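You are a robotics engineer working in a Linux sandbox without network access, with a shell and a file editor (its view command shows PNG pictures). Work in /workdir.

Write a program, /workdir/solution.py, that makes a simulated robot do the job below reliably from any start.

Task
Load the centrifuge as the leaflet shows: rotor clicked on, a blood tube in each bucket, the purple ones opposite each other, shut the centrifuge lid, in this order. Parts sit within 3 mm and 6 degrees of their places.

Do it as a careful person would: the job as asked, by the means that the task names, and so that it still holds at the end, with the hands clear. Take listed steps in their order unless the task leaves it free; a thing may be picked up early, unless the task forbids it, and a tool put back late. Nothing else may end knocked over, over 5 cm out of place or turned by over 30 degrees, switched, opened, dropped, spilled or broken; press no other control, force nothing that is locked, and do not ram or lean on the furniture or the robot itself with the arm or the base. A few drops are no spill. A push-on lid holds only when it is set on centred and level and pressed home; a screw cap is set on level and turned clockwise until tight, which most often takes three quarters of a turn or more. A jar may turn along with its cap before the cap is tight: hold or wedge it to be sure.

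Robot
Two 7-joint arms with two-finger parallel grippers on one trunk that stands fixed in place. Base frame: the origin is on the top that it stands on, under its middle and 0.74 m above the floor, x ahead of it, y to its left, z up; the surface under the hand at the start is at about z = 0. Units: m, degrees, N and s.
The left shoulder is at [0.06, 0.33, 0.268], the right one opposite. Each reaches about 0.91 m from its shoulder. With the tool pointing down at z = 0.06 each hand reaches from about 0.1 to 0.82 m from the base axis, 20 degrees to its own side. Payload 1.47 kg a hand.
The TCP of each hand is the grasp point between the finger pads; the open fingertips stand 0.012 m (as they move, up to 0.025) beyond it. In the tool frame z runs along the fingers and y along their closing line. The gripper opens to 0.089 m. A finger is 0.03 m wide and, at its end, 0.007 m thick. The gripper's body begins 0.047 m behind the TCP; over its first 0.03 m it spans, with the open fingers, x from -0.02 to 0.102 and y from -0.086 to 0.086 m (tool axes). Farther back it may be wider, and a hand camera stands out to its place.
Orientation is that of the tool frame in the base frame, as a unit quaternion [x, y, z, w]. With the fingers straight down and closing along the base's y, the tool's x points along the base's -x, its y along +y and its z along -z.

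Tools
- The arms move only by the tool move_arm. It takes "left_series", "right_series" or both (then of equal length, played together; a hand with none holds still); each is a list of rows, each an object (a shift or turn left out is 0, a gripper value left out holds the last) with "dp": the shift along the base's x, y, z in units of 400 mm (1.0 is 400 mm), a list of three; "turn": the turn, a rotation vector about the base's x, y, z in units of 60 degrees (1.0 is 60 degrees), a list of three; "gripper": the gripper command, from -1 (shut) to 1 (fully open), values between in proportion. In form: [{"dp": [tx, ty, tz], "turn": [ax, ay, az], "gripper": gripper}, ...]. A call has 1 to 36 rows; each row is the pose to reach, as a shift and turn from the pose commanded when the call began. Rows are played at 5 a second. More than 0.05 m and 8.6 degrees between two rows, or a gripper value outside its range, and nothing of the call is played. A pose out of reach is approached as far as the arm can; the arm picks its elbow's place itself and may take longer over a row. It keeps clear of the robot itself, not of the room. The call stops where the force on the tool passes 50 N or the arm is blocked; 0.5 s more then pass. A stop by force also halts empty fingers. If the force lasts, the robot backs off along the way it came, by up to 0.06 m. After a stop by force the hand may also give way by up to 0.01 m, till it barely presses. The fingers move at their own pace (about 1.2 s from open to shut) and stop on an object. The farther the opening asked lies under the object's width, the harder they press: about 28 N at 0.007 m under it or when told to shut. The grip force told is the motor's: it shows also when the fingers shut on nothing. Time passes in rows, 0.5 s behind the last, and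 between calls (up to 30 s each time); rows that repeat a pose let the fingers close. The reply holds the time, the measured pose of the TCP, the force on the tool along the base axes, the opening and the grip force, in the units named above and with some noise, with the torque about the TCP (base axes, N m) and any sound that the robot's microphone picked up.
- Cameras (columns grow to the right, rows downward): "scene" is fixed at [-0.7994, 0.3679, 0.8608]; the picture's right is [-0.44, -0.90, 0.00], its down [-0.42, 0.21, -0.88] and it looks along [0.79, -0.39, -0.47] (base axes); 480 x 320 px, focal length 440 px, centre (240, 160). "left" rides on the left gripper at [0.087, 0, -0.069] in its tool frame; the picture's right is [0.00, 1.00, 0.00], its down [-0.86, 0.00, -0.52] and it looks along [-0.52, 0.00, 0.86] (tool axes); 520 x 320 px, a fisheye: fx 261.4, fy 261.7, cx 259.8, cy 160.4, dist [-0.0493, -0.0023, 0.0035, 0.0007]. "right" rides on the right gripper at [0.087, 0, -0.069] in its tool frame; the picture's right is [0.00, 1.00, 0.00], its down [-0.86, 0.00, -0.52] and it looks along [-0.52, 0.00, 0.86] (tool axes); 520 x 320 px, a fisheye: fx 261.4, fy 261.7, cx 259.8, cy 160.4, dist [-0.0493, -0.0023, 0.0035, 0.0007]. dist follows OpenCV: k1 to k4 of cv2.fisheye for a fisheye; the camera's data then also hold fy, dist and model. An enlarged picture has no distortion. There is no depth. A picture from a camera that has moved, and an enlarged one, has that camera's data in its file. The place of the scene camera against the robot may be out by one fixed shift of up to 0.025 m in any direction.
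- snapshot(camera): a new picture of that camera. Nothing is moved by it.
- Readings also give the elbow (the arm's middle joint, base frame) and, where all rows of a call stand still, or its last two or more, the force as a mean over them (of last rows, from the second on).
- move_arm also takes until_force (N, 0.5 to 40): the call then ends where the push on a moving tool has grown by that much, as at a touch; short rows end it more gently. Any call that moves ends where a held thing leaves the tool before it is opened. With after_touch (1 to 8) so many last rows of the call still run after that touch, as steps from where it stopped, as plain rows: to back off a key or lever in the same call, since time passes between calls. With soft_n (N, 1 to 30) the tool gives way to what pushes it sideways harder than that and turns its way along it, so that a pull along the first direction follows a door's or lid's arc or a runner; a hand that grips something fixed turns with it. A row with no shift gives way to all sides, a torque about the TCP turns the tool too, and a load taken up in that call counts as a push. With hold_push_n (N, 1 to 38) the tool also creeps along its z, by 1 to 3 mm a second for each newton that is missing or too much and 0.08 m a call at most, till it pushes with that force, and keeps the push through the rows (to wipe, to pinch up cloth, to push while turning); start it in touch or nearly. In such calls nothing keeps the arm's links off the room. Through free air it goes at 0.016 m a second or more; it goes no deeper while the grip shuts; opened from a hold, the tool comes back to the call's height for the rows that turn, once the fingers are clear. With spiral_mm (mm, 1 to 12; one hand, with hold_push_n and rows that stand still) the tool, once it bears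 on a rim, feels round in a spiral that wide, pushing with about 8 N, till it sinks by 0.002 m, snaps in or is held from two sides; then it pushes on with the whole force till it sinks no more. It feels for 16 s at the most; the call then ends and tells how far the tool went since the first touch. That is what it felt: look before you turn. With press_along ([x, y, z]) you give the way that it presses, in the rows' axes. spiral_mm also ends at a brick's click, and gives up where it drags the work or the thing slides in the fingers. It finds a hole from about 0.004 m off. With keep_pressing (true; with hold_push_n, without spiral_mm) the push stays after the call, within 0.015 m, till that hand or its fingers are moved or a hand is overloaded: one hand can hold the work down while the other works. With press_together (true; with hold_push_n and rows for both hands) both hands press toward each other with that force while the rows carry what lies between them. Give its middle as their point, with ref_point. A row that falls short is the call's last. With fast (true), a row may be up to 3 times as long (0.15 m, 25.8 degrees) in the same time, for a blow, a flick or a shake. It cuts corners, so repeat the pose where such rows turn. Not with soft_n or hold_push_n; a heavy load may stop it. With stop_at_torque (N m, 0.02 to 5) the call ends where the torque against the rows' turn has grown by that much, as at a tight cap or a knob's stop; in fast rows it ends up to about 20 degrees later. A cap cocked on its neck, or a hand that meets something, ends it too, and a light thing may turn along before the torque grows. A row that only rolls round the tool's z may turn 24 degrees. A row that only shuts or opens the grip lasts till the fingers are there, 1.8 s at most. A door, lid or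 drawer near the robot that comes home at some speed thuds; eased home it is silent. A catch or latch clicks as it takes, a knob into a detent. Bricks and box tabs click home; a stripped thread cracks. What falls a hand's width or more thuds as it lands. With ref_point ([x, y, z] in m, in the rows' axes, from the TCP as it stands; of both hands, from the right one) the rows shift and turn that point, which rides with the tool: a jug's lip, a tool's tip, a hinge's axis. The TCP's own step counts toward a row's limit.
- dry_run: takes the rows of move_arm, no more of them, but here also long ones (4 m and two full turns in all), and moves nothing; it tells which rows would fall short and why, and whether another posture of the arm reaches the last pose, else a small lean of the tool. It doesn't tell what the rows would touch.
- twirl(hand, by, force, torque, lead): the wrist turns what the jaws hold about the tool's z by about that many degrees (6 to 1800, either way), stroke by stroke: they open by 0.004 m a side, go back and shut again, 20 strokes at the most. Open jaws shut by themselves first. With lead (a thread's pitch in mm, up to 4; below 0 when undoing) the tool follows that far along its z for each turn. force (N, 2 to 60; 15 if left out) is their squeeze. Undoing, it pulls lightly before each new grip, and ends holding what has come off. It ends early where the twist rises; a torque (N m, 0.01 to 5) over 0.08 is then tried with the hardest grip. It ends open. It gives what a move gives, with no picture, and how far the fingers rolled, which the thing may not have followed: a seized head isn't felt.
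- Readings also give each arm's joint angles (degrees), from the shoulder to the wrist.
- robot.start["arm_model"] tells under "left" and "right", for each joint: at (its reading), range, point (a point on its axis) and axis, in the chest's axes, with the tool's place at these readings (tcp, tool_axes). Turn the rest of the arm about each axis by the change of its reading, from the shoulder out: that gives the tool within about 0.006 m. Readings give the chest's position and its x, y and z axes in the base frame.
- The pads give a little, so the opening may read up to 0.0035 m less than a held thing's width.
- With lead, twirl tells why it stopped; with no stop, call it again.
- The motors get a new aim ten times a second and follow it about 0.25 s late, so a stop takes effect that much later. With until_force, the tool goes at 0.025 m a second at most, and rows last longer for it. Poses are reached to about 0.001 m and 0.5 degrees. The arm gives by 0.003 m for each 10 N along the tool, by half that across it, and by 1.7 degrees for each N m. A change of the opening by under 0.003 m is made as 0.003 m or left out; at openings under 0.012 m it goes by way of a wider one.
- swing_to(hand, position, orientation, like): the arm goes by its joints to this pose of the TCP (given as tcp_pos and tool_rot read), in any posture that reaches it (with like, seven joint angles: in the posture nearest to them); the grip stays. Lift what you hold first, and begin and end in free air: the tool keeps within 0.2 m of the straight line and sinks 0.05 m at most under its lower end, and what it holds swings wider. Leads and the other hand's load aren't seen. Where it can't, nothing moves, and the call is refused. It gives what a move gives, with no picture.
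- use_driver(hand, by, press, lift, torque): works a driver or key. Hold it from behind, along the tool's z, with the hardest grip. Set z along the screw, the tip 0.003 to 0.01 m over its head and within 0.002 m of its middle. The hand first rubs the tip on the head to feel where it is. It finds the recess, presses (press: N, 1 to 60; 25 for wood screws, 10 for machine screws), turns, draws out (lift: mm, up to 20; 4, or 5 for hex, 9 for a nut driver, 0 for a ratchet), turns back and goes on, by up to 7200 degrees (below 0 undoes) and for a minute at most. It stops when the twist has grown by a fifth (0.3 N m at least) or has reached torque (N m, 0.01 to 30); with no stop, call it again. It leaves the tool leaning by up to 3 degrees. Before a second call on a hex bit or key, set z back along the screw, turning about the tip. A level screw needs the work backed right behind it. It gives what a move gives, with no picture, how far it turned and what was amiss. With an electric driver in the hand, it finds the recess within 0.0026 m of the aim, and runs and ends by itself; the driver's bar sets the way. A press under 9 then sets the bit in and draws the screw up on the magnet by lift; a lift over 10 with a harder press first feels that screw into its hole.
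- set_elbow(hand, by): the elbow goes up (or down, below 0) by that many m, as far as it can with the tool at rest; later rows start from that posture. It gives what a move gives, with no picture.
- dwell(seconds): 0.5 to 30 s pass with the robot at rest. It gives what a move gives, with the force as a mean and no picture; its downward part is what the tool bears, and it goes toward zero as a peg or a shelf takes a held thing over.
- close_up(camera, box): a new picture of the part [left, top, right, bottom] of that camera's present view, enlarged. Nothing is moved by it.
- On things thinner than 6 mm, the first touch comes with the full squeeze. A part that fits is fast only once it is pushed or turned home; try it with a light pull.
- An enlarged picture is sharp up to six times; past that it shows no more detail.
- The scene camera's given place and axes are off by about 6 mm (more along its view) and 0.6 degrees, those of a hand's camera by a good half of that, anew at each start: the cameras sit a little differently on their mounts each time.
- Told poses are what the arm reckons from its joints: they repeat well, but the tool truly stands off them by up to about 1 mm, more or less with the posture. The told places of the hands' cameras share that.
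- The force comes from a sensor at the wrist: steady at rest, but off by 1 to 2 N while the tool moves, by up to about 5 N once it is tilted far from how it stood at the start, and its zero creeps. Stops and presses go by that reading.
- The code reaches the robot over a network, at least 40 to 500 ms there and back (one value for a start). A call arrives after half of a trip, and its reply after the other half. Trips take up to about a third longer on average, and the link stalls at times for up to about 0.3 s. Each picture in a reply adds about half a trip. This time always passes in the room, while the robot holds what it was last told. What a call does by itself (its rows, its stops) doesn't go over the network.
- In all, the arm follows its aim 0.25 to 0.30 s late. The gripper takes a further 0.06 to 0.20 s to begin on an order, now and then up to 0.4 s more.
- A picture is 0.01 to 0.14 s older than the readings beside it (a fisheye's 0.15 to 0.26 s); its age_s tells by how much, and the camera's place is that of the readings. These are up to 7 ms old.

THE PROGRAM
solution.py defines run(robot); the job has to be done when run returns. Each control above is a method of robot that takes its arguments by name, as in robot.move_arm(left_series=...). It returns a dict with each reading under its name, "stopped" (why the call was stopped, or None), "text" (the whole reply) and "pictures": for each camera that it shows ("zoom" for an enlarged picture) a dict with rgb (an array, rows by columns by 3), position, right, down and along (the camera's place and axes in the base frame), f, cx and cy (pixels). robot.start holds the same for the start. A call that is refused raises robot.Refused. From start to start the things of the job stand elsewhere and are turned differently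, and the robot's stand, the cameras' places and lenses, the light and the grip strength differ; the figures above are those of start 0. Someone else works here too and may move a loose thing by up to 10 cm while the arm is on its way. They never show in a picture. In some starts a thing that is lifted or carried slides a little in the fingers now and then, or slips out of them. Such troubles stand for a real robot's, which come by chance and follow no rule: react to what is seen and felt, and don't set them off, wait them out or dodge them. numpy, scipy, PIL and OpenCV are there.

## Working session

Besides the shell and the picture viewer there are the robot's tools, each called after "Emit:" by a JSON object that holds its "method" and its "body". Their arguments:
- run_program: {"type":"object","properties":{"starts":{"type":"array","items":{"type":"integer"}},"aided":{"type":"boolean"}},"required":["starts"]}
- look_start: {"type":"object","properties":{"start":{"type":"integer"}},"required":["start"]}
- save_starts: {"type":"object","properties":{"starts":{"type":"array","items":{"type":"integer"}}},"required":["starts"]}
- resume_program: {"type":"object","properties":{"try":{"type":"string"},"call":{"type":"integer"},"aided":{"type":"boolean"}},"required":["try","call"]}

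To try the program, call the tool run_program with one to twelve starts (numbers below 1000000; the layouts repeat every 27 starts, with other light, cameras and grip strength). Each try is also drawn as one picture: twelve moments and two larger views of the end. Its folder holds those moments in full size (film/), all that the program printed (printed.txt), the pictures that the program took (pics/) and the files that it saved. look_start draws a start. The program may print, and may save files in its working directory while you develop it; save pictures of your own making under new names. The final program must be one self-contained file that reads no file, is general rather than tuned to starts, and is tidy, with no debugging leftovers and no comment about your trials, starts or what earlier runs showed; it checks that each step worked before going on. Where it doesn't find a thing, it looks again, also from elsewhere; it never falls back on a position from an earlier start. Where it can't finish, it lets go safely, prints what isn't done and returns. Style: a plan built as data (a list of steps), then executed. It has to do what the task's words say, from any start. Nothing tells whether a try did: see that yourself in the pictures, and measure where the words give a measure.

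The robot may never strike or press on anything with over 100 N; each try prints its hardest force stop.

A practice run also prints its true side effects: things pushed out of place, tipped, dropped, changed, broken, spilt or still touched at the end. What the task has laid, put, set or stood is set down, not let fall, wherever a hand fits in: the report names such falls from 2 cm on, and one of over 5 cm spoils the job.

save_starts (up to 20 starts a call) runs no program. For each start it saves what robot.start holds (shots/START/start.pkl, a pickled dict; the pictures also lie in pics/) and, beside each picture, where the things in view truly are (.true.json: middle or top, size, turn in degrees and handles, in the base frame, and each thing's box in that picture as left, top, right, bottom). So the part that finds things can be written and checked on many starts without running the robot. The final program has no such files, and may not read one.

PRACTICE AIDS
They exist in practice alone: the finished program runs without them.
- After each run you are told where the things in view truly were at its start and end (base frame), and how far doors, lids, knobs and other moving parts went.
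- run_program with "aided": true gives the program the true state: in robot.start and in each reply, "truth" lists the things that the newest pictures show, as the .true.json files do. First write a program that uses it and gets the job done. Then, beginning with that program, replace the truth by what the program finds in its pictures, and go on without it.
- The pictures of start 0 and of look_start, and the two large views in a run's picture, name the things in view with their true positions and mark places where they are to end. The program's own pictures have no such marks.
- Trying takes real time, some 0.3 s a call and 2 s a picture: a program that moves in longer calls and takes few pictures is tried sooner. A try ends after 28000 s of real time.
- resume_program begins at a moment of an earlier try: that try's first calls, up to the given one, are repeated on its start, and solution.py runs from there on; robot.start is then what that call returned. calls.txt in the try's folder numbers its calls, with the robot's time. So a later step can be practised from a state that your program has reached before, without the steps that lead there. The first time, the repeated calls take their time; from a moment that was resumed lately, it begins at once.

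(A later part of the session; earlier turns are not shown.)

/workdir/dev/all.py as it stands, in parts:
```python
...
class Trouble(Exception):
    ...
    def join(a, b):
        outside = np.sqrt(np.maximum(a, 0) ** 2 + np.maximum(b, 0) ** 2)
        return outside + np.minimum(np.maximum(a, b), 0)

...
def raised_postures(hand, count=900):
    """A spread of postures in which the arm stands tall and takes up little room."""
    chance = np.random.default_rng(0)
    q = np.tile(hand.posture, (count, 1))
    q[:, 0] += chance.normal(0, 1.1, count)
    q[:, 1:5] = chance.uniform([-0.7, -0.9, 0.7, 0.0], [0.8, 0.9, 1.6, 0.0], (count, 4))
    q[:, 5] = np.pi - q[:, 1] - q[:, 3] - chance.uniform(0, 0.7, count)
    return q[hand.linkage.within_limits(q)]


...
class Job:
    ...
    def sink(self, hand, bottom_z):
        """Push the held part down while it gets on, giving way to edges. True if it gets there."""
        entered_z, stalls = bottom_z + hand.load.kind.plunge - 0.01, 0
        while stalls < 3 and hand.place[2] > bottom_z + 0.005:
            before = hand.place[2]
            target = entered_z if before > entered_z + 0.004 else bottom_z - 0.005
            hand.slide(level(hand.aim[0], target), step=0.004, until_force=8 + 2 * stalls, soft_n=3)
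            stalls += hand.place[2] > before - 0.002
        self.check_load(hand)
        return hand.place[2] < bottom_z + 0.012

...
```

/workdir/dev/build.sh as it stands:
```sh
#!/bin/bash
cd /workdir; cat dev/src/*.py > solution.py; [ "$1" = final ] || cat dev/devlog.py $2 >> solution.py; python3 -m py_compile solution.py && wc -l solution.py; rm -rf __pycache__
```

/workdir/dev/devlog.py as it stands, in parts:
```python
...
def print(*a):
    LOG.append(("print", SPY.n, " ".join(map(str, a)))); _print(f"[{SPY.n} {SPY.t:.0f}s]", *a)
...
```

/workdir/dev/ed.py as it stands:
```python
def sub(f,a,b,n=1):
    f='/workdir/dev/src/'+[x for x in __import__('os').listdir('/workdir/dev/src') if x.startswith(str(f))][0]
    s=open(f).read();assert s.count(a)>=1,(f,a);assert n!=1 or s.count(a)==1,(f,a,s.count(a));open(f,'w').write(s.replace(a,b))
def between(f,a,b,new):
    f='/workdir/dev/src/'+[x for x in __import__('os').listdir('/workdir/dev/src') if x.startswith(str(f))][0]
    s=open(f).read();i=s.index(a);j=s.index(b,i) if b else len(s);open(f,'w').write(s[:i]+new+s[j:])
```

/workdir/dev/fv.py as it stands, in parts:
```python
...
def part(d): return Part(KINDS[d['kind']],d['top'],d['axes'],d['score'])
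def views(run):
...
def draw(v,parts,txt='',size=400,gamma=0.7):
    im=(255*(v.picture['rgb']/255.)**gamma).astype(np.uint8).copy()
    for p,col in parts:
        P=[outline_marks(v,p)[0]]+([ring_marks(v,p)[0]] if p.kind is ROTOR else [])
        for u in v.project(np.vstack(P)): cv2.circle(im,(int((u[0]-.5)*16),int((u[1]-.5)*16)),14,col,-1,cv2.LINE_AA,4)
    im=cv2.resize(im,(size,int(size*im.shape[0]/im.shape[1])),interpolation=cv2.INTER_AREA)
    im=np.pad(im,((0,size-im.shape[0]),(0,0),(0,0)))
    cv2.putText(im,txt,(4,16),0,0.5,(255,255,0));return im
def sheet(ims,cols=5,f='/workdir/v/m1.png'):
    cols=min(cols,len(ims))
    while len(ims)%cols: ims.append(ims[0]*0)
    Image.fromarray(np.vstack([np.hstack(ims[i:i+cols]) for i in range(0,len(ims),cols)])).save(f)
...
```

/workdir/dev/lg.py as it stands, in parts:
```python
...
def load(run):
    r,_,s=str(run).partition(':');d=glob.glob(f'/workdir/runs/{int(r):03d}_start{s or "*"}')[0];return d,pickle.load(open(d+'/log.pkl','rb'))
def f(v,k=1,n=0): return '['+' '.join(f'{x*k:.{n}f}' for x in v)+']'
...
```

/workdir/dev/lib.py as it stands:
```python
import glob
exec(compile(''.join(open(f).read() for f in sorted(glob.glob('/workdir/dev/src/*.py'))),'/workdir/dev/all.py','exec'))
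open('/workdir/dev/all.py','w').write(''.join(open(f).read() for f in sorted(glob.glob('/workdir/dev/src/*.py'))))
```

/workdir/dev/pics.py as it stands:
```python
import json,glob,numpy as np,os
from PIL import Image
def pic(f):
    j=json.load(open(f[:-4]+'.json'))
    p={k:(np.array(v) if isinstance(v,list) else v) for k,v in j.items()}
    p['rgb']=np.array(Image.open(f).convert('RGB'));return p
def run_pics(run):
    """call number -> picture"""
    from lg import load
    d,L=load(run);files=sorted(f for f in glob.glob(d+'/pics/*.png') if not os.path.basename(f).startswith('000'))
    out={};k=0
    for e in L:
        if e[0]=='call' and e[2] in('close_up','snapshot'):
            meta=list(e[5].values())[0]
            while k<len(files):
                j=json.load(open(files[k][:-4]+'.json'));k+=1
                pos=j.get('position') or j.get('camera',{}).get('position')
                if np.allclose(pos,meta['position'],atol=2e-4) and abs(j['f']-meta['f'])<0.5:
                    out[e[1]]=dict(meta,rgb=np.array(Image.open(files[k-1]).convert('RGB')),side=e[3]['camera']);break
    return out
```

View /workdir/runs/023_start5002/film.png

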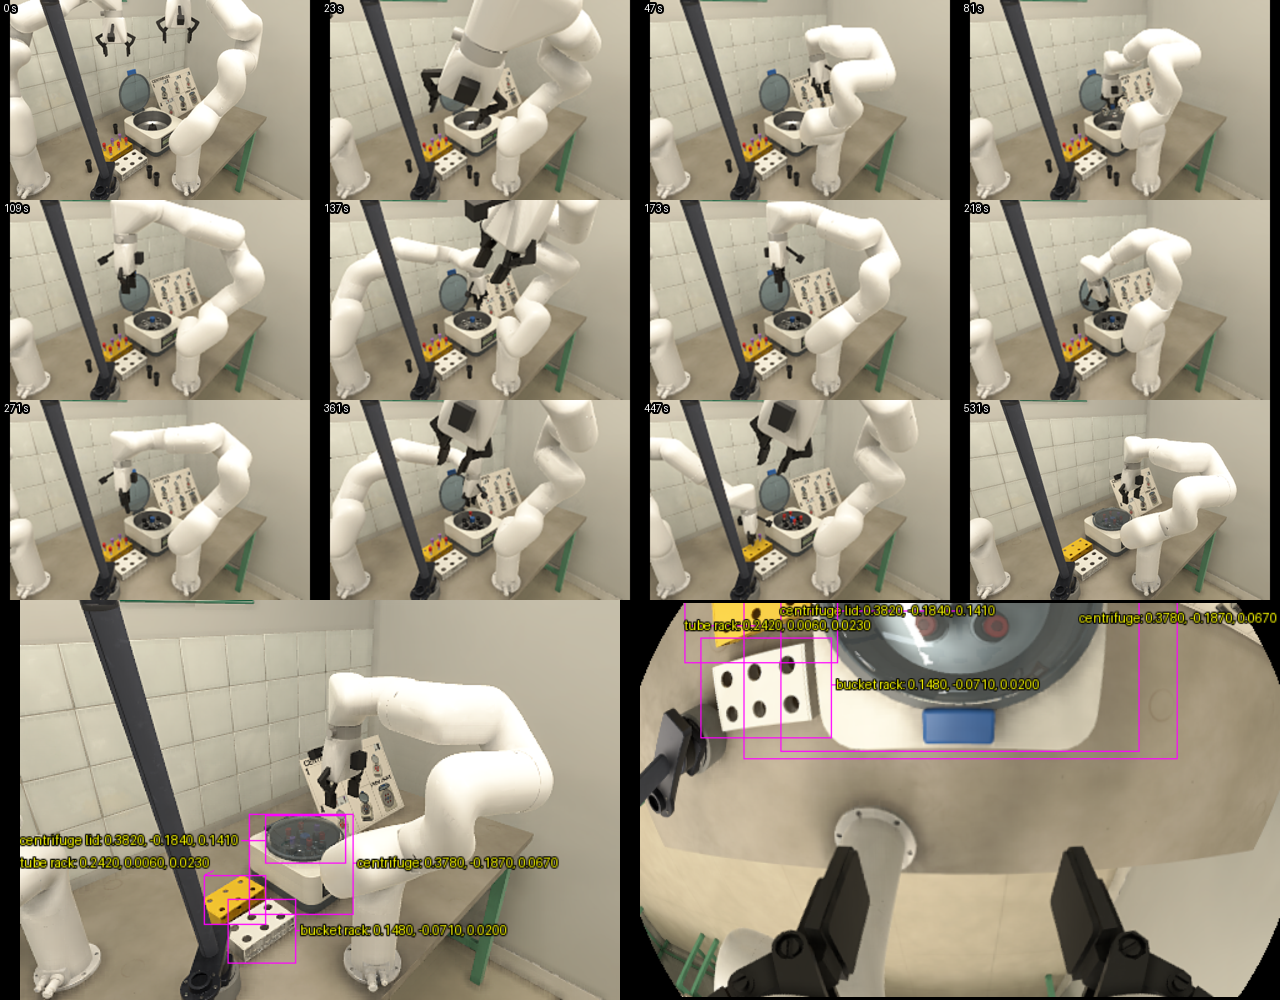

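```bash
cd /workdir/dev; cat > sm.py <<'E'
"""one-line-per-run summary of held fits, pecks, troubles: sm.py RUN"""
import sys,glob
from lg import *
def summary(run):
    d,L=load(run);out=[];cur=None;last=None;side=None
    for e in L:
        if e[0]=='fit_part':
            x=e[2];dd=(x['seen']['top']-x['guess']['top'])*1000;tilt=np.degrees(np.arccos(min(1,x['seen']['axes'][:,2]@x['guess']['axes'][:,2])))
            if x['free']=='held' and (np.linalg.norm(dd)>2.6 or tilt>2 or x['share']<0.52): out.append(f"{e[1]}:held {x['guess']['kind'][:3]} dz{dd[2]:.1f} t{tilt:.0f} s{x['share']:.2f}")
            if x['free']=='up' and (x['share']<0.55 or np.linalg.norm(dd)>20): out.append(f"{e[1]}:see {x['guess']['kind'][:3]} s{x['share']:.2f} d{np.linalg.norm(dd):.0f}")
        if e[0]=='enter' and e[2]=='sink': cur=[]
        elif e[0]=='call' and cur is not None:
            if 'soft_n' in e[3]: h=[k[:-7] for k in e[3] if k.endswith('_series')][0];cur.append(round(e[4][h+'_tcp_pos'][2]*1000))
            else:
                if len(cur)>2: out.append(f"{e[1]}:pecks{cur}")
                cur=None
        if e[0]=='refused': out.append(f"{e[1]}:refused")
        if e[0]=='call' and e[4].get('stopped') and 'as was asked' not in e[4]['stopped']: out.append(f"{e[1]}:STOP {e[4]['stopped'][:60]}")
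    print(run,'searches',sum(e[0]=='enter' and e[2]=='search' for e in L),'|','; '.join(out))
if __name__=='__main__':
    for r in sys.argv[1:]:
        for d in sorted(glob.glob(f'/workdir/runs/{int(r):03d}_*')) if ':' not in r else [None]: summary(r if d is None else f"{r}:{d.split('start')[-1]}")
E
python3 sm.py 23
```

```text
23:310015 searches 8 | 
23:5002 searches 4 | 37:STOP stopped (right hand): the held thing left the tool; the comm; 41:see rot s0.00 d0; 156:pecks[160, 130, 130, 130, 130]; 209:pecks[160, 132, 132, 132, 132]
23:70021 searches 0 | 
```

```bash
cd /workdir/dev; python3 - <<'E'
from ed import *
sub(6,'''    q = np.tile(hand.posture, (count, 1))
''','''    q = np.tile(np.clip(hand.posture, -2.8, 2.8), (count, 1))
''')
sub(7,"hand.place[2] > bottom_z + 0.005:","hand.place[2] > bottom_z + 0.007:")
E
./build.sh dev; python3 -c "
s=[70021,1203,8415,23007,41111,90210,150003,277777,400400,512345,640001,999001];print([n%27 for n in s])"
```

```text
1912 solution.py
[10, 15, 18, 3, 17, 3, 18, 1, 17, 20, 20, 1]
```

Emit:
{"method": "run_program", "body": {"starts": [70021,1203,8415,23007,41111,90210,150003,277777,400400,512345,640001,999001]}}

```text
start 70021: the program ran to its end; ended at 1240 s after 718 calls; force stops 0; side effects: none; picture: runs/024_start70021/film.png
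truly, at the start (base frame, m): bucket middle [0.428, -0.219, 0.032], turned 162.0 degrees; bucket middle [0.281, -0.242, 0.032], turned 19.0 degrees; bucket middle [0.265, -0.189, 0.032], turned -68.0 degrees; bucket middle [0.111, 0.21, 0.032], turned -176.0 degrees; bucket middle [0.068, -0.042, 0.032], turned 81.0 degrees; bucket middle [0.078, -0.137, 0.032], turned 173.0 degrees; blood tube middle [0.161, 0.082, 0.048], turned -63.0 degrees; blood tube middle [0.109, 0.037, 0.048], turned -38.0 degrees; blood tube middle [0.209, 0.032, 0.048], turned -13.0 degrees; blood tube middle [0.211, 0.08, 0.048], turned 12.0 degrees; blood tube middle [0.159, 0.035, 0.048], turned 37.0 degrees; blood tube middle [0.111, 0.085, 0.048], turned 62.0 degrees; rotor middle [0.676, -0.197, 0.028], turned -170.0 degrees; centrifuge lid middle [0.45, 0.148, 0.246], turned to 100.0 degrees (shut 0.0, open 100.0)
truly, at the end (base frame, m): bucket middle [0.402, -0.005, 0.086], turned -92.0 degrees; bucket middle [0.474, 0.038, 0.086], turned -145.0 degrees; bucket middle [0.426, 0.037, 0.086], turned 6.0 degrees; bucket middle [0.427, -0.046, 0.086], turned 133.0 degrees; bucket middle [0.475, -0.045, 0.086], turned 53.0 degrees; bucket middle [0.498, -0.003, 0.086], turned 130.0 degrees; blood tube middle [0.161, 0.083, 0.048], turned -63.0 degrees; blood tube middle [0.297, 0.059, 0.007], turned 178.0 degrees; blood tube middle [0.426, 0.038, 0.108], turned -119.0 degrees; blood tube middle [0.211, 0.08, 0.048], turned 12.0 degrees; blood tube middle [0.474, 0.038, 0.108], turned 127.0 degrees; blood tube middle [0.428, -0.046, 0.108], turned -13.0 degrees; rotor middle [0.45, -0.004, 0.108], turned -119.0 degrees; centrifuge lid middle [0.45, 0.148, 0.246], turned to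 100.0 degrees (shut 0.0, open 100.0)
truly, parts that move: centrifuge lid turns from 0 (shut) to 100 (open) degrees: 100 at the start, 100 to 100 on the way, 100 at the end
[43 74s] click the rotor on: the fingers missed the rotor
[219 367s] put a red tube in bucket 2: the red tube slipped out of the fingers
[344 557s] put a red tube in bucket 6: no red tube could be taken where it seemed to be
[422 681s] put a red tube in bucket 6: no red tube could be taken where it seemed to be
[468 756s] put a red tube in bucket 6: no free way for the right arm
[481 783s] put a red tube in bucket 6: the other arm is in the way
[608 1028s] put a red tube in bucket 6: no red tube could be taken where it seemed to be
[718 1239s] put a red tube in bucket 6: no red tube found within reach
[718 1239s] Not done: put a red tube in bucket 6; put a purple tube in bucket 1; put a purple tube in bucket 4; shut the lid
[718 1239s] real 2542s cpu 112s

start 1203: the program ran to its end; ended at 508 s after 327 calls; force stops 0; side effects: none; picture: runs/024_start1203/film.png
truly, at the start (base frame, m): bucket middle [0.09, 0.124, 0.032], turned 18.0 degrees; bucket middle [0.052, -0.242, 0.032], turned 159.0 degrees; bucket middle [0.063, 0.069, 0.032], turned 147.0 degrees; bucket middle [0.21, -0.317, 0.032], turned -23.0 degrees; bucket middle [0.009, -0.087, 0.032], turned -39.0 degrees; bucket middle [0.108, -0.225, 0.032], turned 29.0 degrees; blood tube middle [0.254, 0.081, 0.048], turned -90.0 degrees; blood tube middle [0.186, 0.065, 0.048], turned -65.0 degrees; blood tube middle [0.273, 0.015, 0.048], turned -40.0 degrees; blood tube middle [0.297, 0.056, 0.048], turned -15.0 degrees; blood tube middle [0.23, 0.04, 0.048], turned 10.0 degrees; blood tube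 middle [0.211, 0.106, 0.048], turned 35.0 degrees; rotor middle [0.526, -0.439, 0.028], turned 49.0 degrees; centrifuge lid middle [0.493, -0.073, 0.246], turned to 100.0 degrees (shut 0.0, open 100.0)
truly, at the end (base frame, m): bucket middle [0.352, -0.146, 0.086], turned -173.0 degrees; blood tube middle [0.352, -0.146, 0.108], turned -15.0 degrees; centrifuge lid middle [0.382, -0.184, 0.141], turned to -0.0 degrees (shut 0.0, open 100.0); centrifuge middle [0.378, -0.187, 0.067], turned -45.0 degrees; bucket rack middle [0.148, -0.071, 0.02], turned -45.0 degrees; tube rack middle [0.241, 0.061, 0.023], turned -30.0 degrees
truly, parts that move: centrifuge lid turns from 0 (shut) to 100 (open) degrees: 100 at the start, -0 to 100 on the way, -0 at the end
[327 508s] The centrifuge is loaded and shut.
[327 508s] real 1195s cpu 29s

start 8415: the program ran to its end; ended at 628 s after 319 calls; force stops 0; side effects: none; picture: runs/024_start8415/film.png
truly, at the start (base frame, m): bucket middle [0.295, 0.192, 0.032], turned -69.0 degrees; bucket middle [0.167, -0.288, 0.032], turned 19.0 degrees; bucket middle [0.03, -0.204, 0.032], turned -109.0 degrees; bucket middle [0.512, 0.084, 0.032], turned 145.0 degrees; bucket middle [0.096, 0.087, 0.032], turned -7.0 degrees; bucket middle [0.227, -0.296, 0.032], turned -56.0 degrees; blood tube middle [0.272, 0.047, 0.048], turned -106.0 degrees; blood tube middle [0.203, 0.049, 0.048], turned -81.0 degrees; blood tube middle [0.272, -0.023, 0.048], turned -56.0 degrees; blood tube middle [0.307, 0.011, 0.048], turned -31.0 degrees; blood tube middle [0.238, 0.013, 0.048], turned -6.0 degrees; blood tube middle [0.237, 0.082, 0.048], turned 19.0 degrees; rotor middle [0.515, -0.504,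 0.028], turned 48.0 degrees; centrifuge lid middle [0.493, -0.073, 0.246], turned to 100.0 degrees (shut 0.0, open 100.0)
truly, at the end (base frame, m): bucket middle [0.399, -0.134, 0.086], turned -69.0 degrees; bucket middle [0.34, -0.193, 0.086], turned -116.0 degrees; bucket middle [0.352, -0.146, 0.086], turned 58.0 degrees; blood tube middle [0.4, -0.134, 0.108], turned -150.0 degrees; blood tube middle [0.353, -0.146, 0.108], turned -15.0 degrees; rotor middle [0.385, -0.18, 0.108], turned 135.0 degrees; centrifuge lid middle [0.382, -0.184, 0.141], turned to -0.0 degrees (shut 0.0, open 100.0); centrifuge middle [0.378, -0.187, 0.067], turned -45.0 degrees; bucket rack middle [0.148, -0.071, 0.02], turned -45.0 degrees; tube rack middle [0.255, 0.029, 0.023], turned -46.0 degrees
truly, parts that move: centrifuge lid turns from 0 (shut) to 100 (open) degrees: 100 at the start, -0 to 100 on the way, -0 at the end
[319 628s] The centrifuge is loaded and shut.
[319 628s] real 1361s cpu 31s

start 23007: the program ran to its end; ended at 525 s after 324 calls; force stops 0; side effects: none; picture: runs/024_start23007/film.png
truly, at the start (base frame, m): bucket middle [0.158, -0.157, 0.032], turned -25.0 degrees; bucket middle [0.054, 0.118, 0.032], turned -23.0 degrees; bucket middle [0.196, -0.264, 0.032], turned 76.0 degrees; bucket middle [0.202, -0.114, 0.032], turned 49.0 degrees; bucket middle [0.036, -0.089, 0.032], turned 49.0 degrees; bucket middle [0.313, -0.403, 0.032], turned -170.0 degrees; blood tube middle [0.347, 0.104, 0.048], turned -93.0 degrees; blood tube middle [0.279, 0.091, 0.048], turned -68.0 degrees; blood tube middle [0.362, 0.036, 0.048], turned -43.0 degrees; blood tube middle [0.389, 0.076, 0.048], turned -18.0 degrees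; blood tube middle [0.321, 0.064, 0.048], turned 7.0 degrees; blood tube middle [0.305, 0.131, 0.048], turned 32.0 degrees; rotor middle [0.502, -0.427, 0.028], turned -106.0 degrees; centrifuge lid middle [0.493, -0.073, 0.246], turned to 100.0 degrees (shut 0.0, open 100.0)
truly, at the end (base frame, m): bucket middle [0.398, -0.133, 0.086], turned 153.0 degrees; bucket middle [0.42, -0.214, 0.086], turned -9.0 degrees; bucket middle [0.339, -0.193, 0.086], turned -39.0 degrees; bucket middle [0.351, -0.146, 0.086], turned -41.0 degrees; bucket middle [0.374, -0.227, 0.086], turned -141.0 degrees; rotor middle [0.385, -0.18, 0.108], turned -45.0 degrees; centrifuge lid middle [0.382, -0.184, 0.141], turned to -0.0 degrees (shut 0.0, open 100.0); centrifuge middle [0.378, -0.187, 0.067], turned -45.0 degrees; bucket rack middle [0.183, -0.027, 0.02], turned -65.0 degrees
truly, parts that move: centrifuge lid turns from 0 (shut) to 100 (open) degrees: 100 at the start, -0 to 100 on the way, -0 at the end
[324 525s] The centrifuge is loaded and shut.
[324 525s] real 1284s cpu 25s

start 41111: the program ran to its end; ended at 540 s after 337 calls; force stops 0; side effects: none; picture: runs/024_start41111/film.png
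truly, at the start (base frame, m): bucket middle [0.042, -0.148, 0.032], turned 158.0 degrees; bucket middle [0.201, -0.089, 0.038], turned -143.0 degrees; bucket middle [0.178, -0.3, 0.032], turned 53.0 degrees; bucket middle [0.021, 0.077, 0.032], turned -142.0 degrees; bucket middle [0.088, 0.085, 0.032], turned -159.0 degrees; bucket middle [0.359, 0.08, 0.032], turned -54.0 degrees; blood tube middle [0.25, 0.037, 0.048], turned -94.0 degrees; blood tube middle [0.182, 0.026, 0.048], turned -69.0 degrees; blood tube middle [0.264, -0.031, 0.048], turned -44.0 degrees; blood tube middle [0.291, 0.009, 0.048], turned -19.0 degrees; blood tube middle [0.223, -0.003, 0.048], turned 6.0 degrees; blood tube middle [0.209, 0.065, 0.048], turned 31.0 degrees; rotor middle [0.532, -0.481, 0.028], turned 72.0 degrees; centrifuge lid middle [0.493, -0.073, 0.246], turned to 100.0 degrees (shut 0.0, open 100.0)
truly, at the end (base frame, m): bucket middle [0.419, -0.214, 0.086], turned -141.0 degrees; bucket middle [0.34, -0.192, 0.086], turned 12.0 degrees; bucket middle [0.432, -0.168, 0.086], turned -23.0 degrees; blood tube middle [0.352, -0.146, 0.108], turned -125.0 degrees; blood tube middle [0.34, -0.192, 0.108], turned -114.0 degrees; blood tube middle [0.432, -0.167, 0.108], turned -30.0 degrees; blood tube middle [0.398, -0.133, 0.108], turned -40.0 degrees; blood tube middle [0.373, -0.226, 0.108], turned 15.0 degrees; rotor middle [0.385, -0.18, 0.108], turned 135.0 degrees; centrifuge lid middle [0.382, -0.184, 0.141], turned to -0.0 degrees (shut 0.0, open 100.0); centrifuge middle [0.378, -0.187, 0.067], turned -45.0 degrees; bucket rack middle [0.148, -0.071, 0.02], turned -45.0 degrees; tube rack middle [0.236, 0.017, 0.023], turned -35.0 degrees
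truly, parts that move: centrifuge lid turns from 0 (shut) to 100 (open) degrees: 100 at the start, -0 to 100 on the way, -0 at the end
[337 540s] The centrifuge is loaded and shut.
[337 540s] real 1327s cpu 23s

start 90210: the program ran to its end; ended at 487 s after 321 calls; force stops 0; side effects: none; picture: runs/024_start90210/film.png
truly, at the start (base frame, m): bucket middle [0.158, -0.157, 0.032], turned -25.0 degrees; bucket middle [0.054, 0.118, 0.032], turned -23.0 degrees; bucket middle [0.196, -0.264, 0.032], turned 76.0 degrees; bucket middle [0.202, -0.114, 0.032], turned 49.0 degrees; bucket middle [0.036, -0.089, 0.032], turned 49.0 degrees; bucket middle [0.313, -0.403, 0.032], turned -170.0 degrees; blood tube middle [0.347, 0.104, 0.048], turned -93.0 degrees; blood tube middle [0.279, 0.091, 0.048], turned -68.0 degrees; blood tube middle [0.362, 0.036, 0.048], turned -43.0 degrees; blood tube middle [0.389, 0.076, 0.048], turned -18.0 degrees; blood tube middle [0.321, 0.064, 0.048], turned 7.0 degrees; blood tube middle [0.305, 0.131, 0.048], turned 32.0 degrees; rotor middle [0.502, -0.427, 0.028], turned -106.0 degrees; centrifuge lid middle [0.493, -0.073, 0.246], turned to 100.0 degrees (shut 0.0, open 100.0)
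truly, at the end (base frame, m): bucket middle [0.399, -0.134, 0.086], turned 152.0 degrees; bucket middle [0.42, -0.214, 0.086], turned -27.0 degrees; bucket middle [0.352, -0.146, 0.086], turned -102.0 degrees; bucket middle [0.373, -0.226, 0.086], turned 15.0 degrees; bucket middle [0.339, -0.193, 0.086], turned -3.0 degrees; rotor middle [0.385, -0.18, 0.108], turned -45.0 degrees; centrifuge lid middle [0.382, -0.184, 0.141], turned to -0.0 degrees (shut 0.0, open 100.0); centrifuge middle [0.378, -0.187, 0.067], turned -45.0 degrees; bucket rack middle [0.183, -0.027, 0.02], turned -65.0 degrees
truly, parts that move: centrifuge lid turns from 0 (shut) to 100 (open) degrees: 100 at the start, -0 to 100 on the way, -0 at the end
[321 487s] The centrifuge is loaded and shut.
[321 487s] real 1168s cpu 24s

start 150003: the program ran to its end; ended at 550 s after 332 calls; force stops 0; side effects: none; picture: runs/024_start150003/film.png
truly, at the start (base frame, m): bucket middle [0.295, 0.192, 0.032], turned -69.0 degrees; bucket middle [0.167, -0.288, 0.032], turned 19.0 degrees; bucket middle [0.03, -0.204, 0.032], turned -109.0 degrees; bucket middle [0.512, 0.084, 0.032], turned 145.0 degrees; bucket middle [0.096, 0.087, 0.032], turned -7.0 degrees; bucket middle [0.227, -0.296, 0.032], turned -56.0 degrees; blood tube middle [0.272, 0.047, 0.048], turned -106.0 degrees; blood tube middle [0.203, 0.049, 0.048], turned -81.0 degrees; blood tube middle [0.272, -0.023, 0.048], turned -56.0 degrees; blood tube middle [0.307, 0.011, 0.048], turned -31.0 degrees; blood tube middle [0.238, 0.013, 0.048], turned -6.0 degrees; blood tube middle [0.237, 0.082, 0.048], turned 19.0 degrees; rotor middle [0.515, -0.504, 0.028], turned 48.0 degrees; centrifuge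 lid middle [0.493, -0.073, 0.246], turned to 100.0 degrees (shut 0.0, open 100.0)
truly, at the end (base frame, m): bucket middle [0.398, -0.135, 0.086], turned -76.0 degrees; bucket middle [0.351, -0.146, 0.086], turned 57.0 degrees; bucket middle [0.339, -0.193, 0.086], turned -57.0 degrees; blood tube middle [0.351, -0.146, 0.108], turned -15.0 degrees; rotor middle [0.385, -0.18, 0.108], turned 75.0 degrees; centrifuge lid middle [0.382, -0.184, 0.141], turned to -0.0 degrees (shut 0.0, open 100.0); centrifuge middle [0.378, -0.187, 0.067], turned -45.0 degrees; bucket rack middle [0.148, -0.071, 0.02], turned -45.0 degrees; tube rack middle [0.255, 0.03, 0.023], turned -47.0 degrees
truly, parts that move: centrifuge lid turns from 0 (shut) to 100 (open) degrees: 100 at the start, 0 to 100 on the way, -0 at the end
[332 550s] The centrifuge is loaded and shut.
[332 550s] real 1268s cpu 44s

start 277777: the program ran to its end; ended at 957 s after 458 calls; force stops 0; side effects: none; picture: runs/024_start277777/film.png
truly, at the start (base frame, m): bucket middle [0.494, 0.213, 0.032], turned -26.0 degrees; bucket middle [0.28, -0.025, 0.032], turned -127.0 degrees; bucket middle [0.068, 0.099, 0.032], turned 168.0 degrees; bucket middle [0.402, 0.126, 0.032], turned -118.0 degrees; bucket middle [0.09, 0.237, 0.032], turned -154.0 degrees; bucket middle [0.17, 0.408, 0.032], turned 175.0 degrees; blood tube middle [0.132, 0.2, 0.048], turned -18.0 degrees; blood tube middle [0.127, 0.131, 0.048], turned 7.0 degrees; blood tube middle [0.201, 0.197, 0.048], turned 32.0 degrees; blood tube middle [0.169, 0.233, 0.048], turned 57.0 degrees; blood tube middle [0.164, 0.164, 0.048], turned 82.0 degrees; blood tube middle [0.095, 0.166, 0.048], turned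 107.0 degrees; rotor middle [0.574, 0.414, 0.028], turned -43.0 degrees; centrifuge lid middle [0.214, 0.422, 0.246], turned to 100.0 degrees (shut 0.0, open 100.0)
truly, at the end (base frame, m): bucket middle [0.276, 0.327, 0.086], turned -129.0 degrees; bucket middle [0.335, 0.268, 0.086], turned -39.0 degrees; bucket middle [0.356, 0.348, 0.086], turned 169.0 degrees; bucket middle [0.31, 0.362, 0.086], turned -77.0 degrees; bucket middle [0.288, 0.282, 0.086], turned -171.0 degrees; blood tube middle [0.357, 0.349, 0.108], turned -1.0 degrees; blood tube middle [0.335, 0.269, 0.108], turned 37.0 degrees; blood tube middle [0.277, 0.327, 0.108], turned 122.0 degrees; blood tube middle [0.288, 0.282, 0.108], turned 13.0 degrees; blood tube middle [0.369, 0.302, 0.108], turned 172.0 degrees; blood tube middle [0.311, 0.362, 0.108], turned -178.0 degrees; rotor middle [0.322, 0.315, 0.108], turned -15.0 degrees; centrifuge lid middle [0.325, 0.312, 0.141], turned to -0.0 degrees (shut 0.0, open 100.0); centrifuge middle [0.329, 0.308, 0.067], turned 45.0 degrees; bucket rack middle [0.212, 0.078, 0.02], turned 45.0 degrees; tube rack middle [0.148, 0.181, 0.023], turned 43.0 degrees
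truly, parts that move: centrifuge lid turns from 0 (shut) to 100 (open) degrees: 100 at the start, -0 to 100 on the way, -0 at the end
[301 651s] hang a bucket in ring 6: no free way for the left arm
[458 956s] The centrifuge is loaded and shut.
[458 956s] real 1924s cpu 141s

start 400400: the program ran to its end; ended at 575 s after 330 calls; force stops 0; side effects: none; picture: runs/024_start400400/film.png
truly, at the start (base frame, m): bucket middle [0.042, -0.148, 0.032], turned 158.0 degrees; bucket middle [0.201, -0.089, 0.038], turned -143.0 degrees; bucket middle [0.178, -0.3, 0.032], turned 53.0 degrees; bucket middle [0.021, 0.077, 0.032], turned -142.0 degrees; bucket middle [0.088, 0.085, 0.032], turned -159.0 degrees; bucket middle [0.359, 0.08, 0.032], turned -54.0 degrees; blood tube middle [0.25, 0.037, 0.048], turned -94.0 degrees; blood tube middle [0.182, 0.026, 0.048], turned -69.0 degrees; blood tube middle [0.264, -0.031, 0.048], turned -44.0 degrees; blood tube middle [0.291, 0.009, 0.048], turned -19.0 degrees; blood tube middle [0.223, -0.003, 0.048], turned 6.0 degrees; blood tube middle [0.209, 0.065, 0.048], turned 31.0 degrees; rotor middle [0.532, -0.481, 0.028], turned 72.0 degrees; centrifuge lid middle [0.493, -0.073, 0.246], turned to 100.0 degrees (shut 0.0, open 100.0)
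truly, at the end (base frame, m): bucket middle [0.398, -0.134, 0.086], turned 24.0 degrees; bucket middle [0.352, -0.146, 0.086], turned -67.0 degrees; bucket middle [0.431, -0.168, 0.086], turned 125.0 degrees; bucket middle [0.339, -0.193, 0.086], turned -67.0 degrees; blood tube middle [0.398, -0.134, 0.108], turned -24.0 degrees; blood tube middle [0.351, -0.147, 0.108], turned -20.0 degrees; blood tube middle [0.339, -0.194, 0.108], turned 6.0 degrees; blood tube middle [0.431, -0.168, 0.108], turned -44.0 degrees; rotor middle [0.385, -0.18, 0.108], turned 135.0 degrees; centrifuge lid middle [0.382, -0.184, 0.141], turned to -0.0 degrees (shut 0.0, open 100.0); centrifuge middle [0.378, -0.187, 0.067], turned -45.0 degrees; bucket rack middle [0.148, -0.071, 0.02], turned -45.0 degrees; tube rack middle [0.235, 0.018, 0.023], turned -35.0 degrees
truly, parts that move: centrifuge lid turns from 0 (shut) to 100 (open) degrees: 100 at the start, 0 to 100 on the way, -0 at the end
[330 575s] The centrifuge is loaded and shut.
[330 575s] real 1249s cpu 26s

start 512345: the program ran to its end; ended at 602 s after 349 calls; force stops 0; side effects: none; picture: runs/024_start512345/film.png
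truly, at the start (base frame, m): bucket middle [0.026, -0.166, 0.032], turned 56.0 degrees; bucket middle [0.337, 0.228, 0.032], turned -71.0 degrees; bucket middle [0.096, -0.158, 0.032], turned -32.0 degrees; bucket middle [0.41, 0.069, 0.032], turned -6.0 degrees; bucket middle [0.165, -0.054, 0.038], turned -45.0 degrees; bucket middle [0.011, -0.079, 0.032], turned 139.0 degrees; blood tube middle [0.262, 0.021, 0.048], turned -94.0 degrees; blood tube middle [0.193, 0.009, 0.048], turned -69.0 degrees; blood tube middle [0.276, -0.047, 0.048], turned -44.0 degrees; blood tube middle [0.303, -0.007, 0.048], turned -19.0 degrees; blood tube middle [0.235, -0.019, 0.048], turned 6.0 degrees; blood tube middle [0.22, 0.049, 0.048], turned 31.0 degrees; rotor middle [0.524, -0.401, 0.028], turned 123.0 degrees; centrifuge lid middle [0.493, -0.073, 0.246], turned to 100.0 degrees (shut 0.0, open 100.0)
truly, at the end (base frame, m): bucket middle [0.42, -0.214, 0.086], turned -35.0 degrees; bucket middle [0.432, -0.168, 0.086], turned -167.0 degrees; bucket middle [0.398, -0.134, 0.086], turned 164.0 degrees; bucket middle [0.34, -0.193, 0.086], turned 126.0 degrees; bucket middle [0.374, -0.227, 0.086], turned -49.0 degrees; bucket middle [0.352, -0.146, 0.086], turned 33.0 degrees; blood tube middle [0.352, -0.147, 0.108], turned -124.0 degrees; blood tube middle [0.341, -0.193, 0.108], turned -84.0 degrees; blood tube middle [0.398, -0.134, 0.108], turned -59.0 degrees; blood tube middle [0.42, -0.214, 0.108], turned -49.0 degrees; blood tube middle [0.433, -0.169, 0.108], turned -174.0 degrees; blood tube middle [0.374, -0.227, 0.108], turned -14.0 degrees; rotor middle [0.385, -0.18, 0.108], turned -165.0 degrees; centrifuge lid middle [0.382, -0.183, 0.141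], turned to -0.0 degrees (shut 0.0, open 100.0); centrifuge middle [0.378, -0.187, 0.067], turned -45.0 degrees; bucket rack middle [0.149, -0.071, 0.02], turned -45.0 degrees
truly, parts that move: centrifuge lid turns from 0 (shut) to 100 (open) degrees: 100 at the start, -0 to 100 on the way, -0 at the end
[349 602s] The centrifuge is loaded and shut.
[349 602s] real 1334s cpu 31s

start 640001: the program ran to its end; ended at 537 s after 343 calls; force stops 0; side effects: none; picture: runs/024_start640001/film.png
truly, at the start (base frame, m): bucket middle [0.026, -0.166, 0.032], turned 56.0 degrees; bucket middle [0.337, 0.228, 0.032], turned -71.0 degrees; bucket middle [0.096, -0.158, 0.032], turned -32.0 degrees; bucket middle [0.41, 0.069, 0.032], turned -6.0 degrees; bucket middle [0.165, -0.054, 0.038], turned -45.0 degrees; bucket middle [0.011, -0.079, 0.032], turned 139.0 degrees; blood tube middle [0.262, 0.021, 0.048], turned -94.0 degrees; blood tube middle [0.193, 0.009, 0.048], turned -69.0 degrees; blood tube middle [0.276, -0.047, 0.048], turned -44.0 degrees; blood tube middle [0.303, -0.007, 0.048], turned -19.0 degrees; blood tube middle [0.235, -0.019, 0.048], turned 6.0 degrees; blood tube middle [0.22, 0.049, 0.048], turned 31.0 degrees; rotor middle [0.524, -0.401, 0.028], turned 123.0 degrees; centrifuge lid middle [0.493, -0.073, 0.246], turned to 100.0 degrees (shut 0.0, open 100.0)
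truly, at the end (base frame, m): bucket middle [0.42, -0.214, 0.086], turned 115.0 degrees; bucket middle [0.397, -0.134, 0.086], turned 163.0 degrees; bucket middle [0.34, -0.192, 0.086], turned -64.0 degrees; bucket middle [0.352, -0.146, 0.086], turned 53.0 degrees; centrifuge lid middle [0.382, -0.183, 0.141], turned to -0.0 degrees (shut 0.0, open 100.0); centrifuge middle [0.378, -0.187, 0.067], turned -45.0 degrees; bucket rack middle [0.148, -0.071, 0.02], turned -45.0 degrees; tube rack middle [0.248, 0.0, 0.023], turned -34.0 degrees
truly, parts that move: centrifuge lid turns from 0 (shut) to 100 (open) degrees: 100 at the start, -0 to 100 on the way, -0 at the end
[343 537s] The centrifuge is loaded and shut.
[343 537s] real 1261s cpu 24s

start 999001: the program ran to its end; ended at 598 s after 343 calls; force stops 0; side effects: none; picture: runs/024_start999001/film.png
truly, at the start (base frame, m): bucket middle [0.494, 0.213, 0.032], turned -26.0 degrees; bucket middle [0.28, -0.025, 0.032], turned -127.0 degrees; bucket middle [0.068, 0.099, 0.032], turned 168.0 degrees; bucket middle [0.402, 0.126, 0.032], turned -118.0 degrees; bucket middle [0.09, 0.237, 0.032], turned -154.0 degrees; bucket middle [0.17, 0.408, 0.032], turned 175.0 degrees; blood tube middle [0.132, 0.2, 0.048], turned -18.0 degrees; blood tube middle [0.127, 0.131, 0.048], turned 7.0 degrees; blood tube middle [0.201, 0.197, 0.048], turned 32.0 degrees; blood tube middle [0.169, 0.233, 0.048], turned 57.0 degrees; blood tube middle [0.164, 0.164, 0.048], turned 82.0 degrees; blood tube middle [0.095, 0.166, 0.048], turned 107.0 degrees; rotor middle [0.574, 0.414, 0.028], turned -43.0 degrees; centrifuge lid middle [0.214, 0.422, 0.246], turned to 100.0 degrees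 (shut 0.0, open 100.0)
truly, at the end (base frame, m): bucket middle [0.288, 0.28, 0.086], turned 94.0 degrees; bucket middle [0.275, 0.328, 0.086], turned -114.0 degrees; bucket middle [0.356, 0.349, 0.086], turned -119.0 degrees; bucket middle [0.31, 0.361, 0.086], turned -136.0 degrees; bucket middle [0.334, 0.269, 0.086], turned -139.0 degrees; bucket middle [0.368, 0.303, 0.086], turned 23.0 degrees; blood tube middle [0.356, 0.349, 0.108], turned 12.0 degrees; blood tube middle [0.334, 0.269, 0.108], turned 52.0 degrees; blood tube middle [0.274, 0.328, 0.108], turned 107.0 degrees; blood tube middle [0.288, 0.281, 0.108], turned -3.0 degrees; blood tube middle [0.367, 0.303, 0.108], turned 172.0 degrees; blood tube middle [0.31, 0.36, 0.108], turned -163.0 degrees; rotor middle [0.322, 0.315, 0.108], turned -15.0 degrees; centrifuge lid middle [0.325, 0.311, 0.141], turned to -0.0 degrees (shut 0.0, open 100.0); centrifuge middle [0.329, 0.308, 0.067], turned 45.0 degrees; bucket rack middle [0.212, 0.078, 0.02], turned 45.0 degrees
truly, parts that move: centrifuge lid turns from 0 (shut) to 100 (open) degrees: 100 at the start, -0 to 100 on the way, -0 at the end
[343 598s] The centrifuge is loaded and shut.
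[343 598s] real 1387s cpu 44s
```

```bash
cd /workdir/dev; python3 sm.py 24 | cut -c1-420; python3 lg.py 24:70021 33 50 | grep -v waiting | cut -c1-200;  python3 lg.py 24:70021 213 220 | grep -v waiting | cut -c1-220
```

```text
24:1203 searches 1 | 76:pecks[169, 162, 128]; 127:pecks[170, 168, 162, 128]; 148:pecks[166, 161, 128]
24:150003 searches 1 | 67:pecks[168, 168, 160, 129]; 88:pecks[162, 160, 127]; 147:refused; 149:refused; 208:held red dz1.1 t0 s0.50; 309:held pur dz-6.7 t0 s0.78
24:23007 searches 4 | 166:pecks[168, 163, 160, 160, 128]; 224:held red dz-6.6 t0 s0.65
24:277777 searches 25 | 59:held rot dz0.7 t0 s0.43; 88:pecks[161, 160, 128]; 109:pecks[167, 160, 129]; 136:pecks[167, 168, 158, 128]; 165:see buc s0.92 d25; 193:see buc s0.00 d0; 208:see buc s0.00 d0; 228:see buc s0.51 d26; 268:see buc s0.51 d30; 298:refused; 299:refused; 300:refused; 301:refused; 312:pecks[160, 131, 131]; 415:held pur dz-4.1 t0 s0.96
24:400400 searches 6 | 125:pecks[169, 161, 128]; 147:pecks[167, 162, 128]; 194:pecks[166, 166, 164, 155, 155, 127]
24:41111 searches 2 | 98:pecks[170, 169, 162, 128]; 119:pecks[169, 162, 128]; 135:held buc dz2.8 t0 s0.82; 141:pecks[167, 167, 167, 167]; 149:pecks[167, 167, 167, 167]; 176:pecks[168, 161, 128]; 200:pecks[168, 162, 160, 160, 127]
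24:512345 searches 7 | 102:pecks[162, 159, 128]; 123:pecks[168, 162, 128]; 203:pecks[168, 167, 167, 166]; 205:held buc dz0.9 t4 s0.89; 212:pecks[166, 166, 159, 154, 128]; 309:held pur dz-6.0 t0 s0.72
24:640001 searches 3 | 171:pecks[167, 167, 166, 165]; 173:held buc dz-1.2 t2 s0.82; 179:pecks[168, 168, 168, 168]; 186:pecks[162, 162, 127]
24:70021 searches 78 | 57:held rot dz-7.0 t2 s0.72; 62:pecks[161, 154, 147]; 87:pecks[162, 159, 127]; 107:pecks[168, 162, 127]; 148:pecks[162, 160, 127]; 203:pecks[168, 168, 162, 128]; 218:STOP stopped (right hand): the held thing left the tool; the comm; 222:see red s0.00 d0; 289:see red s0.24 d1; 296:see red s0.00 d0; 301:see red s0.25 d15; 309:see red s0.27 d8; 318:see red s0.00 d0; 326:see red s0.00 d0; 337:see r
24:8415 searches 2 | 137:pecks[168, 169, 162, 128]; 159:pecks[164, 163, 128]; 215:held red dz-4.2 t0 s0.85; 296:held pur dz-7.1 t0 s0.64
24:90210 searches 1 | 44:pecks[152, 148, 139]; 137:pecks[162, 160, 127]; 186:see red s1.00 d21
24:999001 searches 6 | 51:held rot dz-2.6 t0 s0.58; 179:see buc s0.89 d26
33 60s r swing [673.7 -193.0 185.2] F[0.3 -0.5 0.4] g54.0 q[12 34 1 78 -1 69 -86] dq1 
34 62s r swing [674.3 -194.7 135.2] F[-0.1 -0.3 0.2] g54.0 q[13 36 -0 82 0 62 -78] dq0 
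35 snapshot right
36 close_up right
   fit rotor up [676.8 -197.5 56.0] d [2.8 -2.7 0.0] tilt 0.0 share 0.79
37 dry_run None
38 65s r move_ [676.9 -197.8 135.4] F[0.2 -0.5 0.2] g54.0 1r [3 -3 -0] 
39 69s r move_ [677.2 -197.5 57.4] F[0.1 -0.5 0.2] g54.0 17r [0 0 -77]until_force=6 
40 71s r move_ [677.2 -197.5 57.7] F[0.4 -0.3 0.1] g0.0 1r  
41 73s r move_ [677.3 -197.6 57.6] F[0.4 -0.2 -0.1] g54.4 1r  
42 74s r move_ [677.2 -197.4 135.4] F[0.2 -0.3 -0.2] g54.4 5r [0 0 77] 
43 snapshot right
  ## click the rotor on: the fingers missed the rotor
  > search
44 78s r swing [558.0 -96.8 270.2] F[0.3 0.1 0.2] g54.4 q[25 3 0 111 0 51 0] dq0 
45 snapshot right
   chosen rotor [627 -259] right 0.2 lean 0
46 79s r move_ [558.1 -96.4 270.4] F[0.3 -0.1 0.3] g54.4 1r  
47 82s r swing [627.0 -257.8 135.5] F[0.4 -0.2 0.1] g54.4 q[7 25 -0 100 0 56 7] dq0 
48 snapshot right
49 close_up right
   fit rotor up [622.8 -261.8 56.0] d [-4.1 -2.8 0.0] tilt 0.0 share 0.80
50 dry_run None
213 355s r move_ [110.3 36.7 146.3] F[0.5 -0.7 0.1] g34.0 1r [-3 1 -0] 
214 358s r move_ [109.7 36.7 96.0] F[0.2 -0.6 0.2] g34.0 12r [0 0 -50]until_force=6 
215 360s r move_ [109.6 36.7 96.2] F[0.2 -0.7 0.3] g16.0 1r  
216 362s r move_ [109.9 36.5 236.6] F[0.4 -0.5 0.2] g16.0 7r [0 0 140] 
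217 364s r swing [249.9 1.0 329.7] F[0.1 -0.5 0.2] g16.0 q[58 -19 2 119 1 80 96] dq2 
218 366s r swing [360.4 29.6 304.6] F[7.9 -4.4 -5.8] g0.0 q[49 -1 1 106 -0 77 114] dq18 STOP stopped (right hand): the held thing left the tool; the commanded pose is now the measured one heard: thud | stopped (right han
219 367s r move_ [353.4 34.6 306.3] F[0.1 -0.8 0.1] g0.0 1r  
  ## put a red tube in bucket 2: the red tube slipped out of the fingers
220 370s r move_ [354.0 33.7 305.8] F[0.3 -0.7 0.4] g49.2 1r  
```

```bash
cd /workdir/dev; cat > fm.py <<'E'
"""overlay fits from several runs: fm.py RUN:START:CALL ..."""
from fv import *
ims=[]
for a in sys.argv[1:]:
    run,_,n=a.rpartition(':');n=int(n);L,V=views(run);n=max(k for k in V if k<=n)
    F=[e[2] for e in L if e[0]=='fit_part' and e[1]==n]
    ims.append(draw(V[n],[(part(f['seen']),(0,255,0)) for f in F],f"{a} "+' '.join(f"{f['share']:.2f}" for f in F),size=380))
sheet(ims)
E
python3 fm.py 24:150003:309 24:23007:224 24:8415:215 24:8415:296 24:512345:309 24:277777:415 24:70021:57 24:41111:135 24:512345:205 24:640001:173; for a in "150003 309" "23007 224" "8415 215" "8415 296" "512345 309" "277777 415"; do set -- $a; python3 lg.py 24:$1 $(($2+2)) $(($2+4)) | grep soft | cut -c1-70 | tr '\n' ' '; echo; done; python3 lg.py 24:41111 125 158 | grep -v waiting | cut -c1-125
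```

```text
311 502s l move_ [350.4 -147.1 205.5] F[-0.7 -0.2 -1.1] g15.7 12r [0 0 312 506s l move_ [350.3 -146.8 158.0] F[-0.6 0.0 -0.6] g15.7 12r [0 0  
226 366s r move_ [398.4 -133.2 204.8] F[0.6 -0.3 -0.1] g15.6 12r [0 0  227 369s r move_ [398.3 -133.1 157.6] F[0.5 0.1 -0.3] g15.6 12r [0 0 - 
217 428s l move_ [397.5 -136.3 201.3] F[-0.5 -0.2 0.5] g15.5 13r [0 0  218 432s l move_ [397.5 -136.8 160.0] F[0.0 0.1 1.4] g15.5 12r [0 0 -4 
298 573s l move_ [353.5 -146.8 205.8] F[0.3 0.5 0.2] g15.5 12r [0 0 -4 299 576s l move_ [353.6 -147.0 158.7] F[0.0 0.0 0.2] g15.5 12r [0 0 -4 
311 530s r move_ [420.3 -214.7 203.6] F[0.5 -0.3 0.2] g16.1 13r [0 0 - 312 533s r move_ [420.5 -214.7 156.3] F[0.2 -0.1 0.0] g16.1 12r [0 0 - 
417 871s r move_ [355.3 344.2 201.6] F[0.4 0.0 -0.6] g15.6 13r [0 0 -5 418 875s r move_ [355.2 344.5 159.0] F[0.2 -0.9 4.0] g15.6 12r [0 0 -4 
125 213s r swing [202.9 -91.5 134.8] F[0.2 0.1 0.0] g52.9 q[58 -32 1 162 0 50 -46] dq1 
126 snapshot right
127 close_up right
   fit bucket up [202.5 -92.6 64.0] d [-0.6 -1.3 0.0] tilt 0.0 share 0.86
128 dry_run None
129 215s r move_ [202.0 -92.5 135.0] F[0.3 0.4 0.1] g52.9 1r [-1 -1 -0] 
130 218s r move_ [202.3 -93.0 71.7] F[0.2 0.3 0.1] g52.9 14r [0 0 -63]until_force=6 
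131 220s r move_ [202.4 -92.9 71.9] F[0.3 0.2 0.0] g25.9 1r  
132 222s r move_ [202.0 -92.7 182.4] F[0.0 0.4 -0.6] g25.9 7r [0 0 110] 
133 225s r swing [352.0 -145.6 284.4] F[0.1 0.2 -0.2] g25.9 q[30 -26 1 132 1 74 46] dq2 
134 226s r swing [351.4 -145.8 234.0] F[0.0 0.3 -0.4] g25.9 q[30 -24 2 140 1 65 47] dq2 
135 close_up right
   fit bucket held [351.8 -145.6 229.0] d [-0.0 -0.2 2.8] tilt 0.0 share 0.82
136 227s r move_ [351.3 -145.8 234.1] F[0.0 0.1 -0.4] g25.9 1r [0 0 0] 
137 232s r move_ [351.5 -145.3 166.8] F[-0.8 0.3 0.5] g25.9 19r [0 0 -75]until_force=8 soft_n=3 STOP stopped in row 19  
138 233s r move_ [351.6 -145.1 167.0] F[-0.8 0.2 0.9] g25.9 2r [0 0 -8]until_force=8 soft_n=3 STOP stopped in row 2 ( 
139 234s r move_ [351.5 -145.0 166.7] F[-0.7 0.0 1.0] g25.9 2r [0 0 -8]until_force=10 soft_n=3 STOP stopped in row 2 ( 
140 235s r move_ [351.9 -144.6 166.8] F[-0.4 0.6 1.1] g25.9 2r [0 0 -8]until_force=12 soft_n=3 STOP stopped in row 2 ( 
141 236s r move_ [351.7 -144.8 166.5] F[-0.4 0.5 0.5] g25.9 1r  
142 239s r move_ [351.1 -145.2 233.2] F[0.1 0.2 -0.6] g25.9 14r [0 0 67]until_force=8 
143 close_up right
   fit bucket held [351.9 -145.3 228.2] d [-0.1 -0.3 -0.2] tilt 1.4 share 0.85
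144 241s r move_ [352.0 -144.8 233.8] F[0.5 0.4 -0.4] g25.9 1r [0 -0 0] 
145 245s r move_ [351.1 -145.0 166.9] F[-0.9 0.3 0.8] g25.9 19r [0 0 -75]until_force=8 soft_n=3 STOP stopped in row 19  
146 246s r move_ [351.2 -144.8 167.0] F[-0.9 0.2 1.0] g25.9 2r [0 0 -8]until_force=8 soft_n=3 STOP stopped in row 2 ( 
147 248s r move_ [351.1 -144.6 166.8] F[-0.8 0.3 1.0] g25.9 2r [0 0 -8]until_force=10 soft_n=3 STOP stopped in row 2 ( 
148 249s r move_ [351.1 -144.2 166.7] F[-1.0 0.2 1.2] g25.9 2r [0 0 -8]until_force=12 soft_n=3 STOP stopped in row 2 ( 
149 250s r move_ [351.1 -144.2 166.7] F[-0.8 0.3 0.8] g25.9 1r  
150 253s r move_ [351.1 -144.4 234.1] F[0.3 0.4 -0.5] g25.9 14r [0 0 67]until_force=8 
151 close_up right
   fit bucket held [351.9 -144.7 228.9] d [-0.0 -0.1 0.0] tilt 0.0 share 0.86
152 255s r move_ [347.8 -143.2 233.5] F[0.3 0.4 -0.4] g25.9 1r [-3 0 0] 
153 260s r move_ [348.2 -143.9 158.6] F[0.1 0.3 -0.4] g25.9 19r [0 0 -75]until_force=8 soft_n=3 
154 262s r move_ [348.3 -143.9 127.7] F[-0.1 0.0 0.7] g25.9 11r [0 0 -40]until_force=8 soft_n=3 STOP stopped in row 11  
155 263s r move_ [348.3 -143.9 127.7] F[-0.1 0.4 0.3] g25.9 1r  
156 264s r move_ [348.3 -143.9 127.6] F[0.2 0.3 -0.1] g37.5 1r  
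157 266s r move_ [348.2 -144.1 215.2] F[0.1 0.7 0.0] g37.5 4r [0 0 87] 
158 close_up right
   fit bucket up [352.8 -144.6 118.0] d [0.7 0.9 0.0] tilt 0.0 share 0.90
   chosen bucket [28 77] right 2.1 lean -8
```

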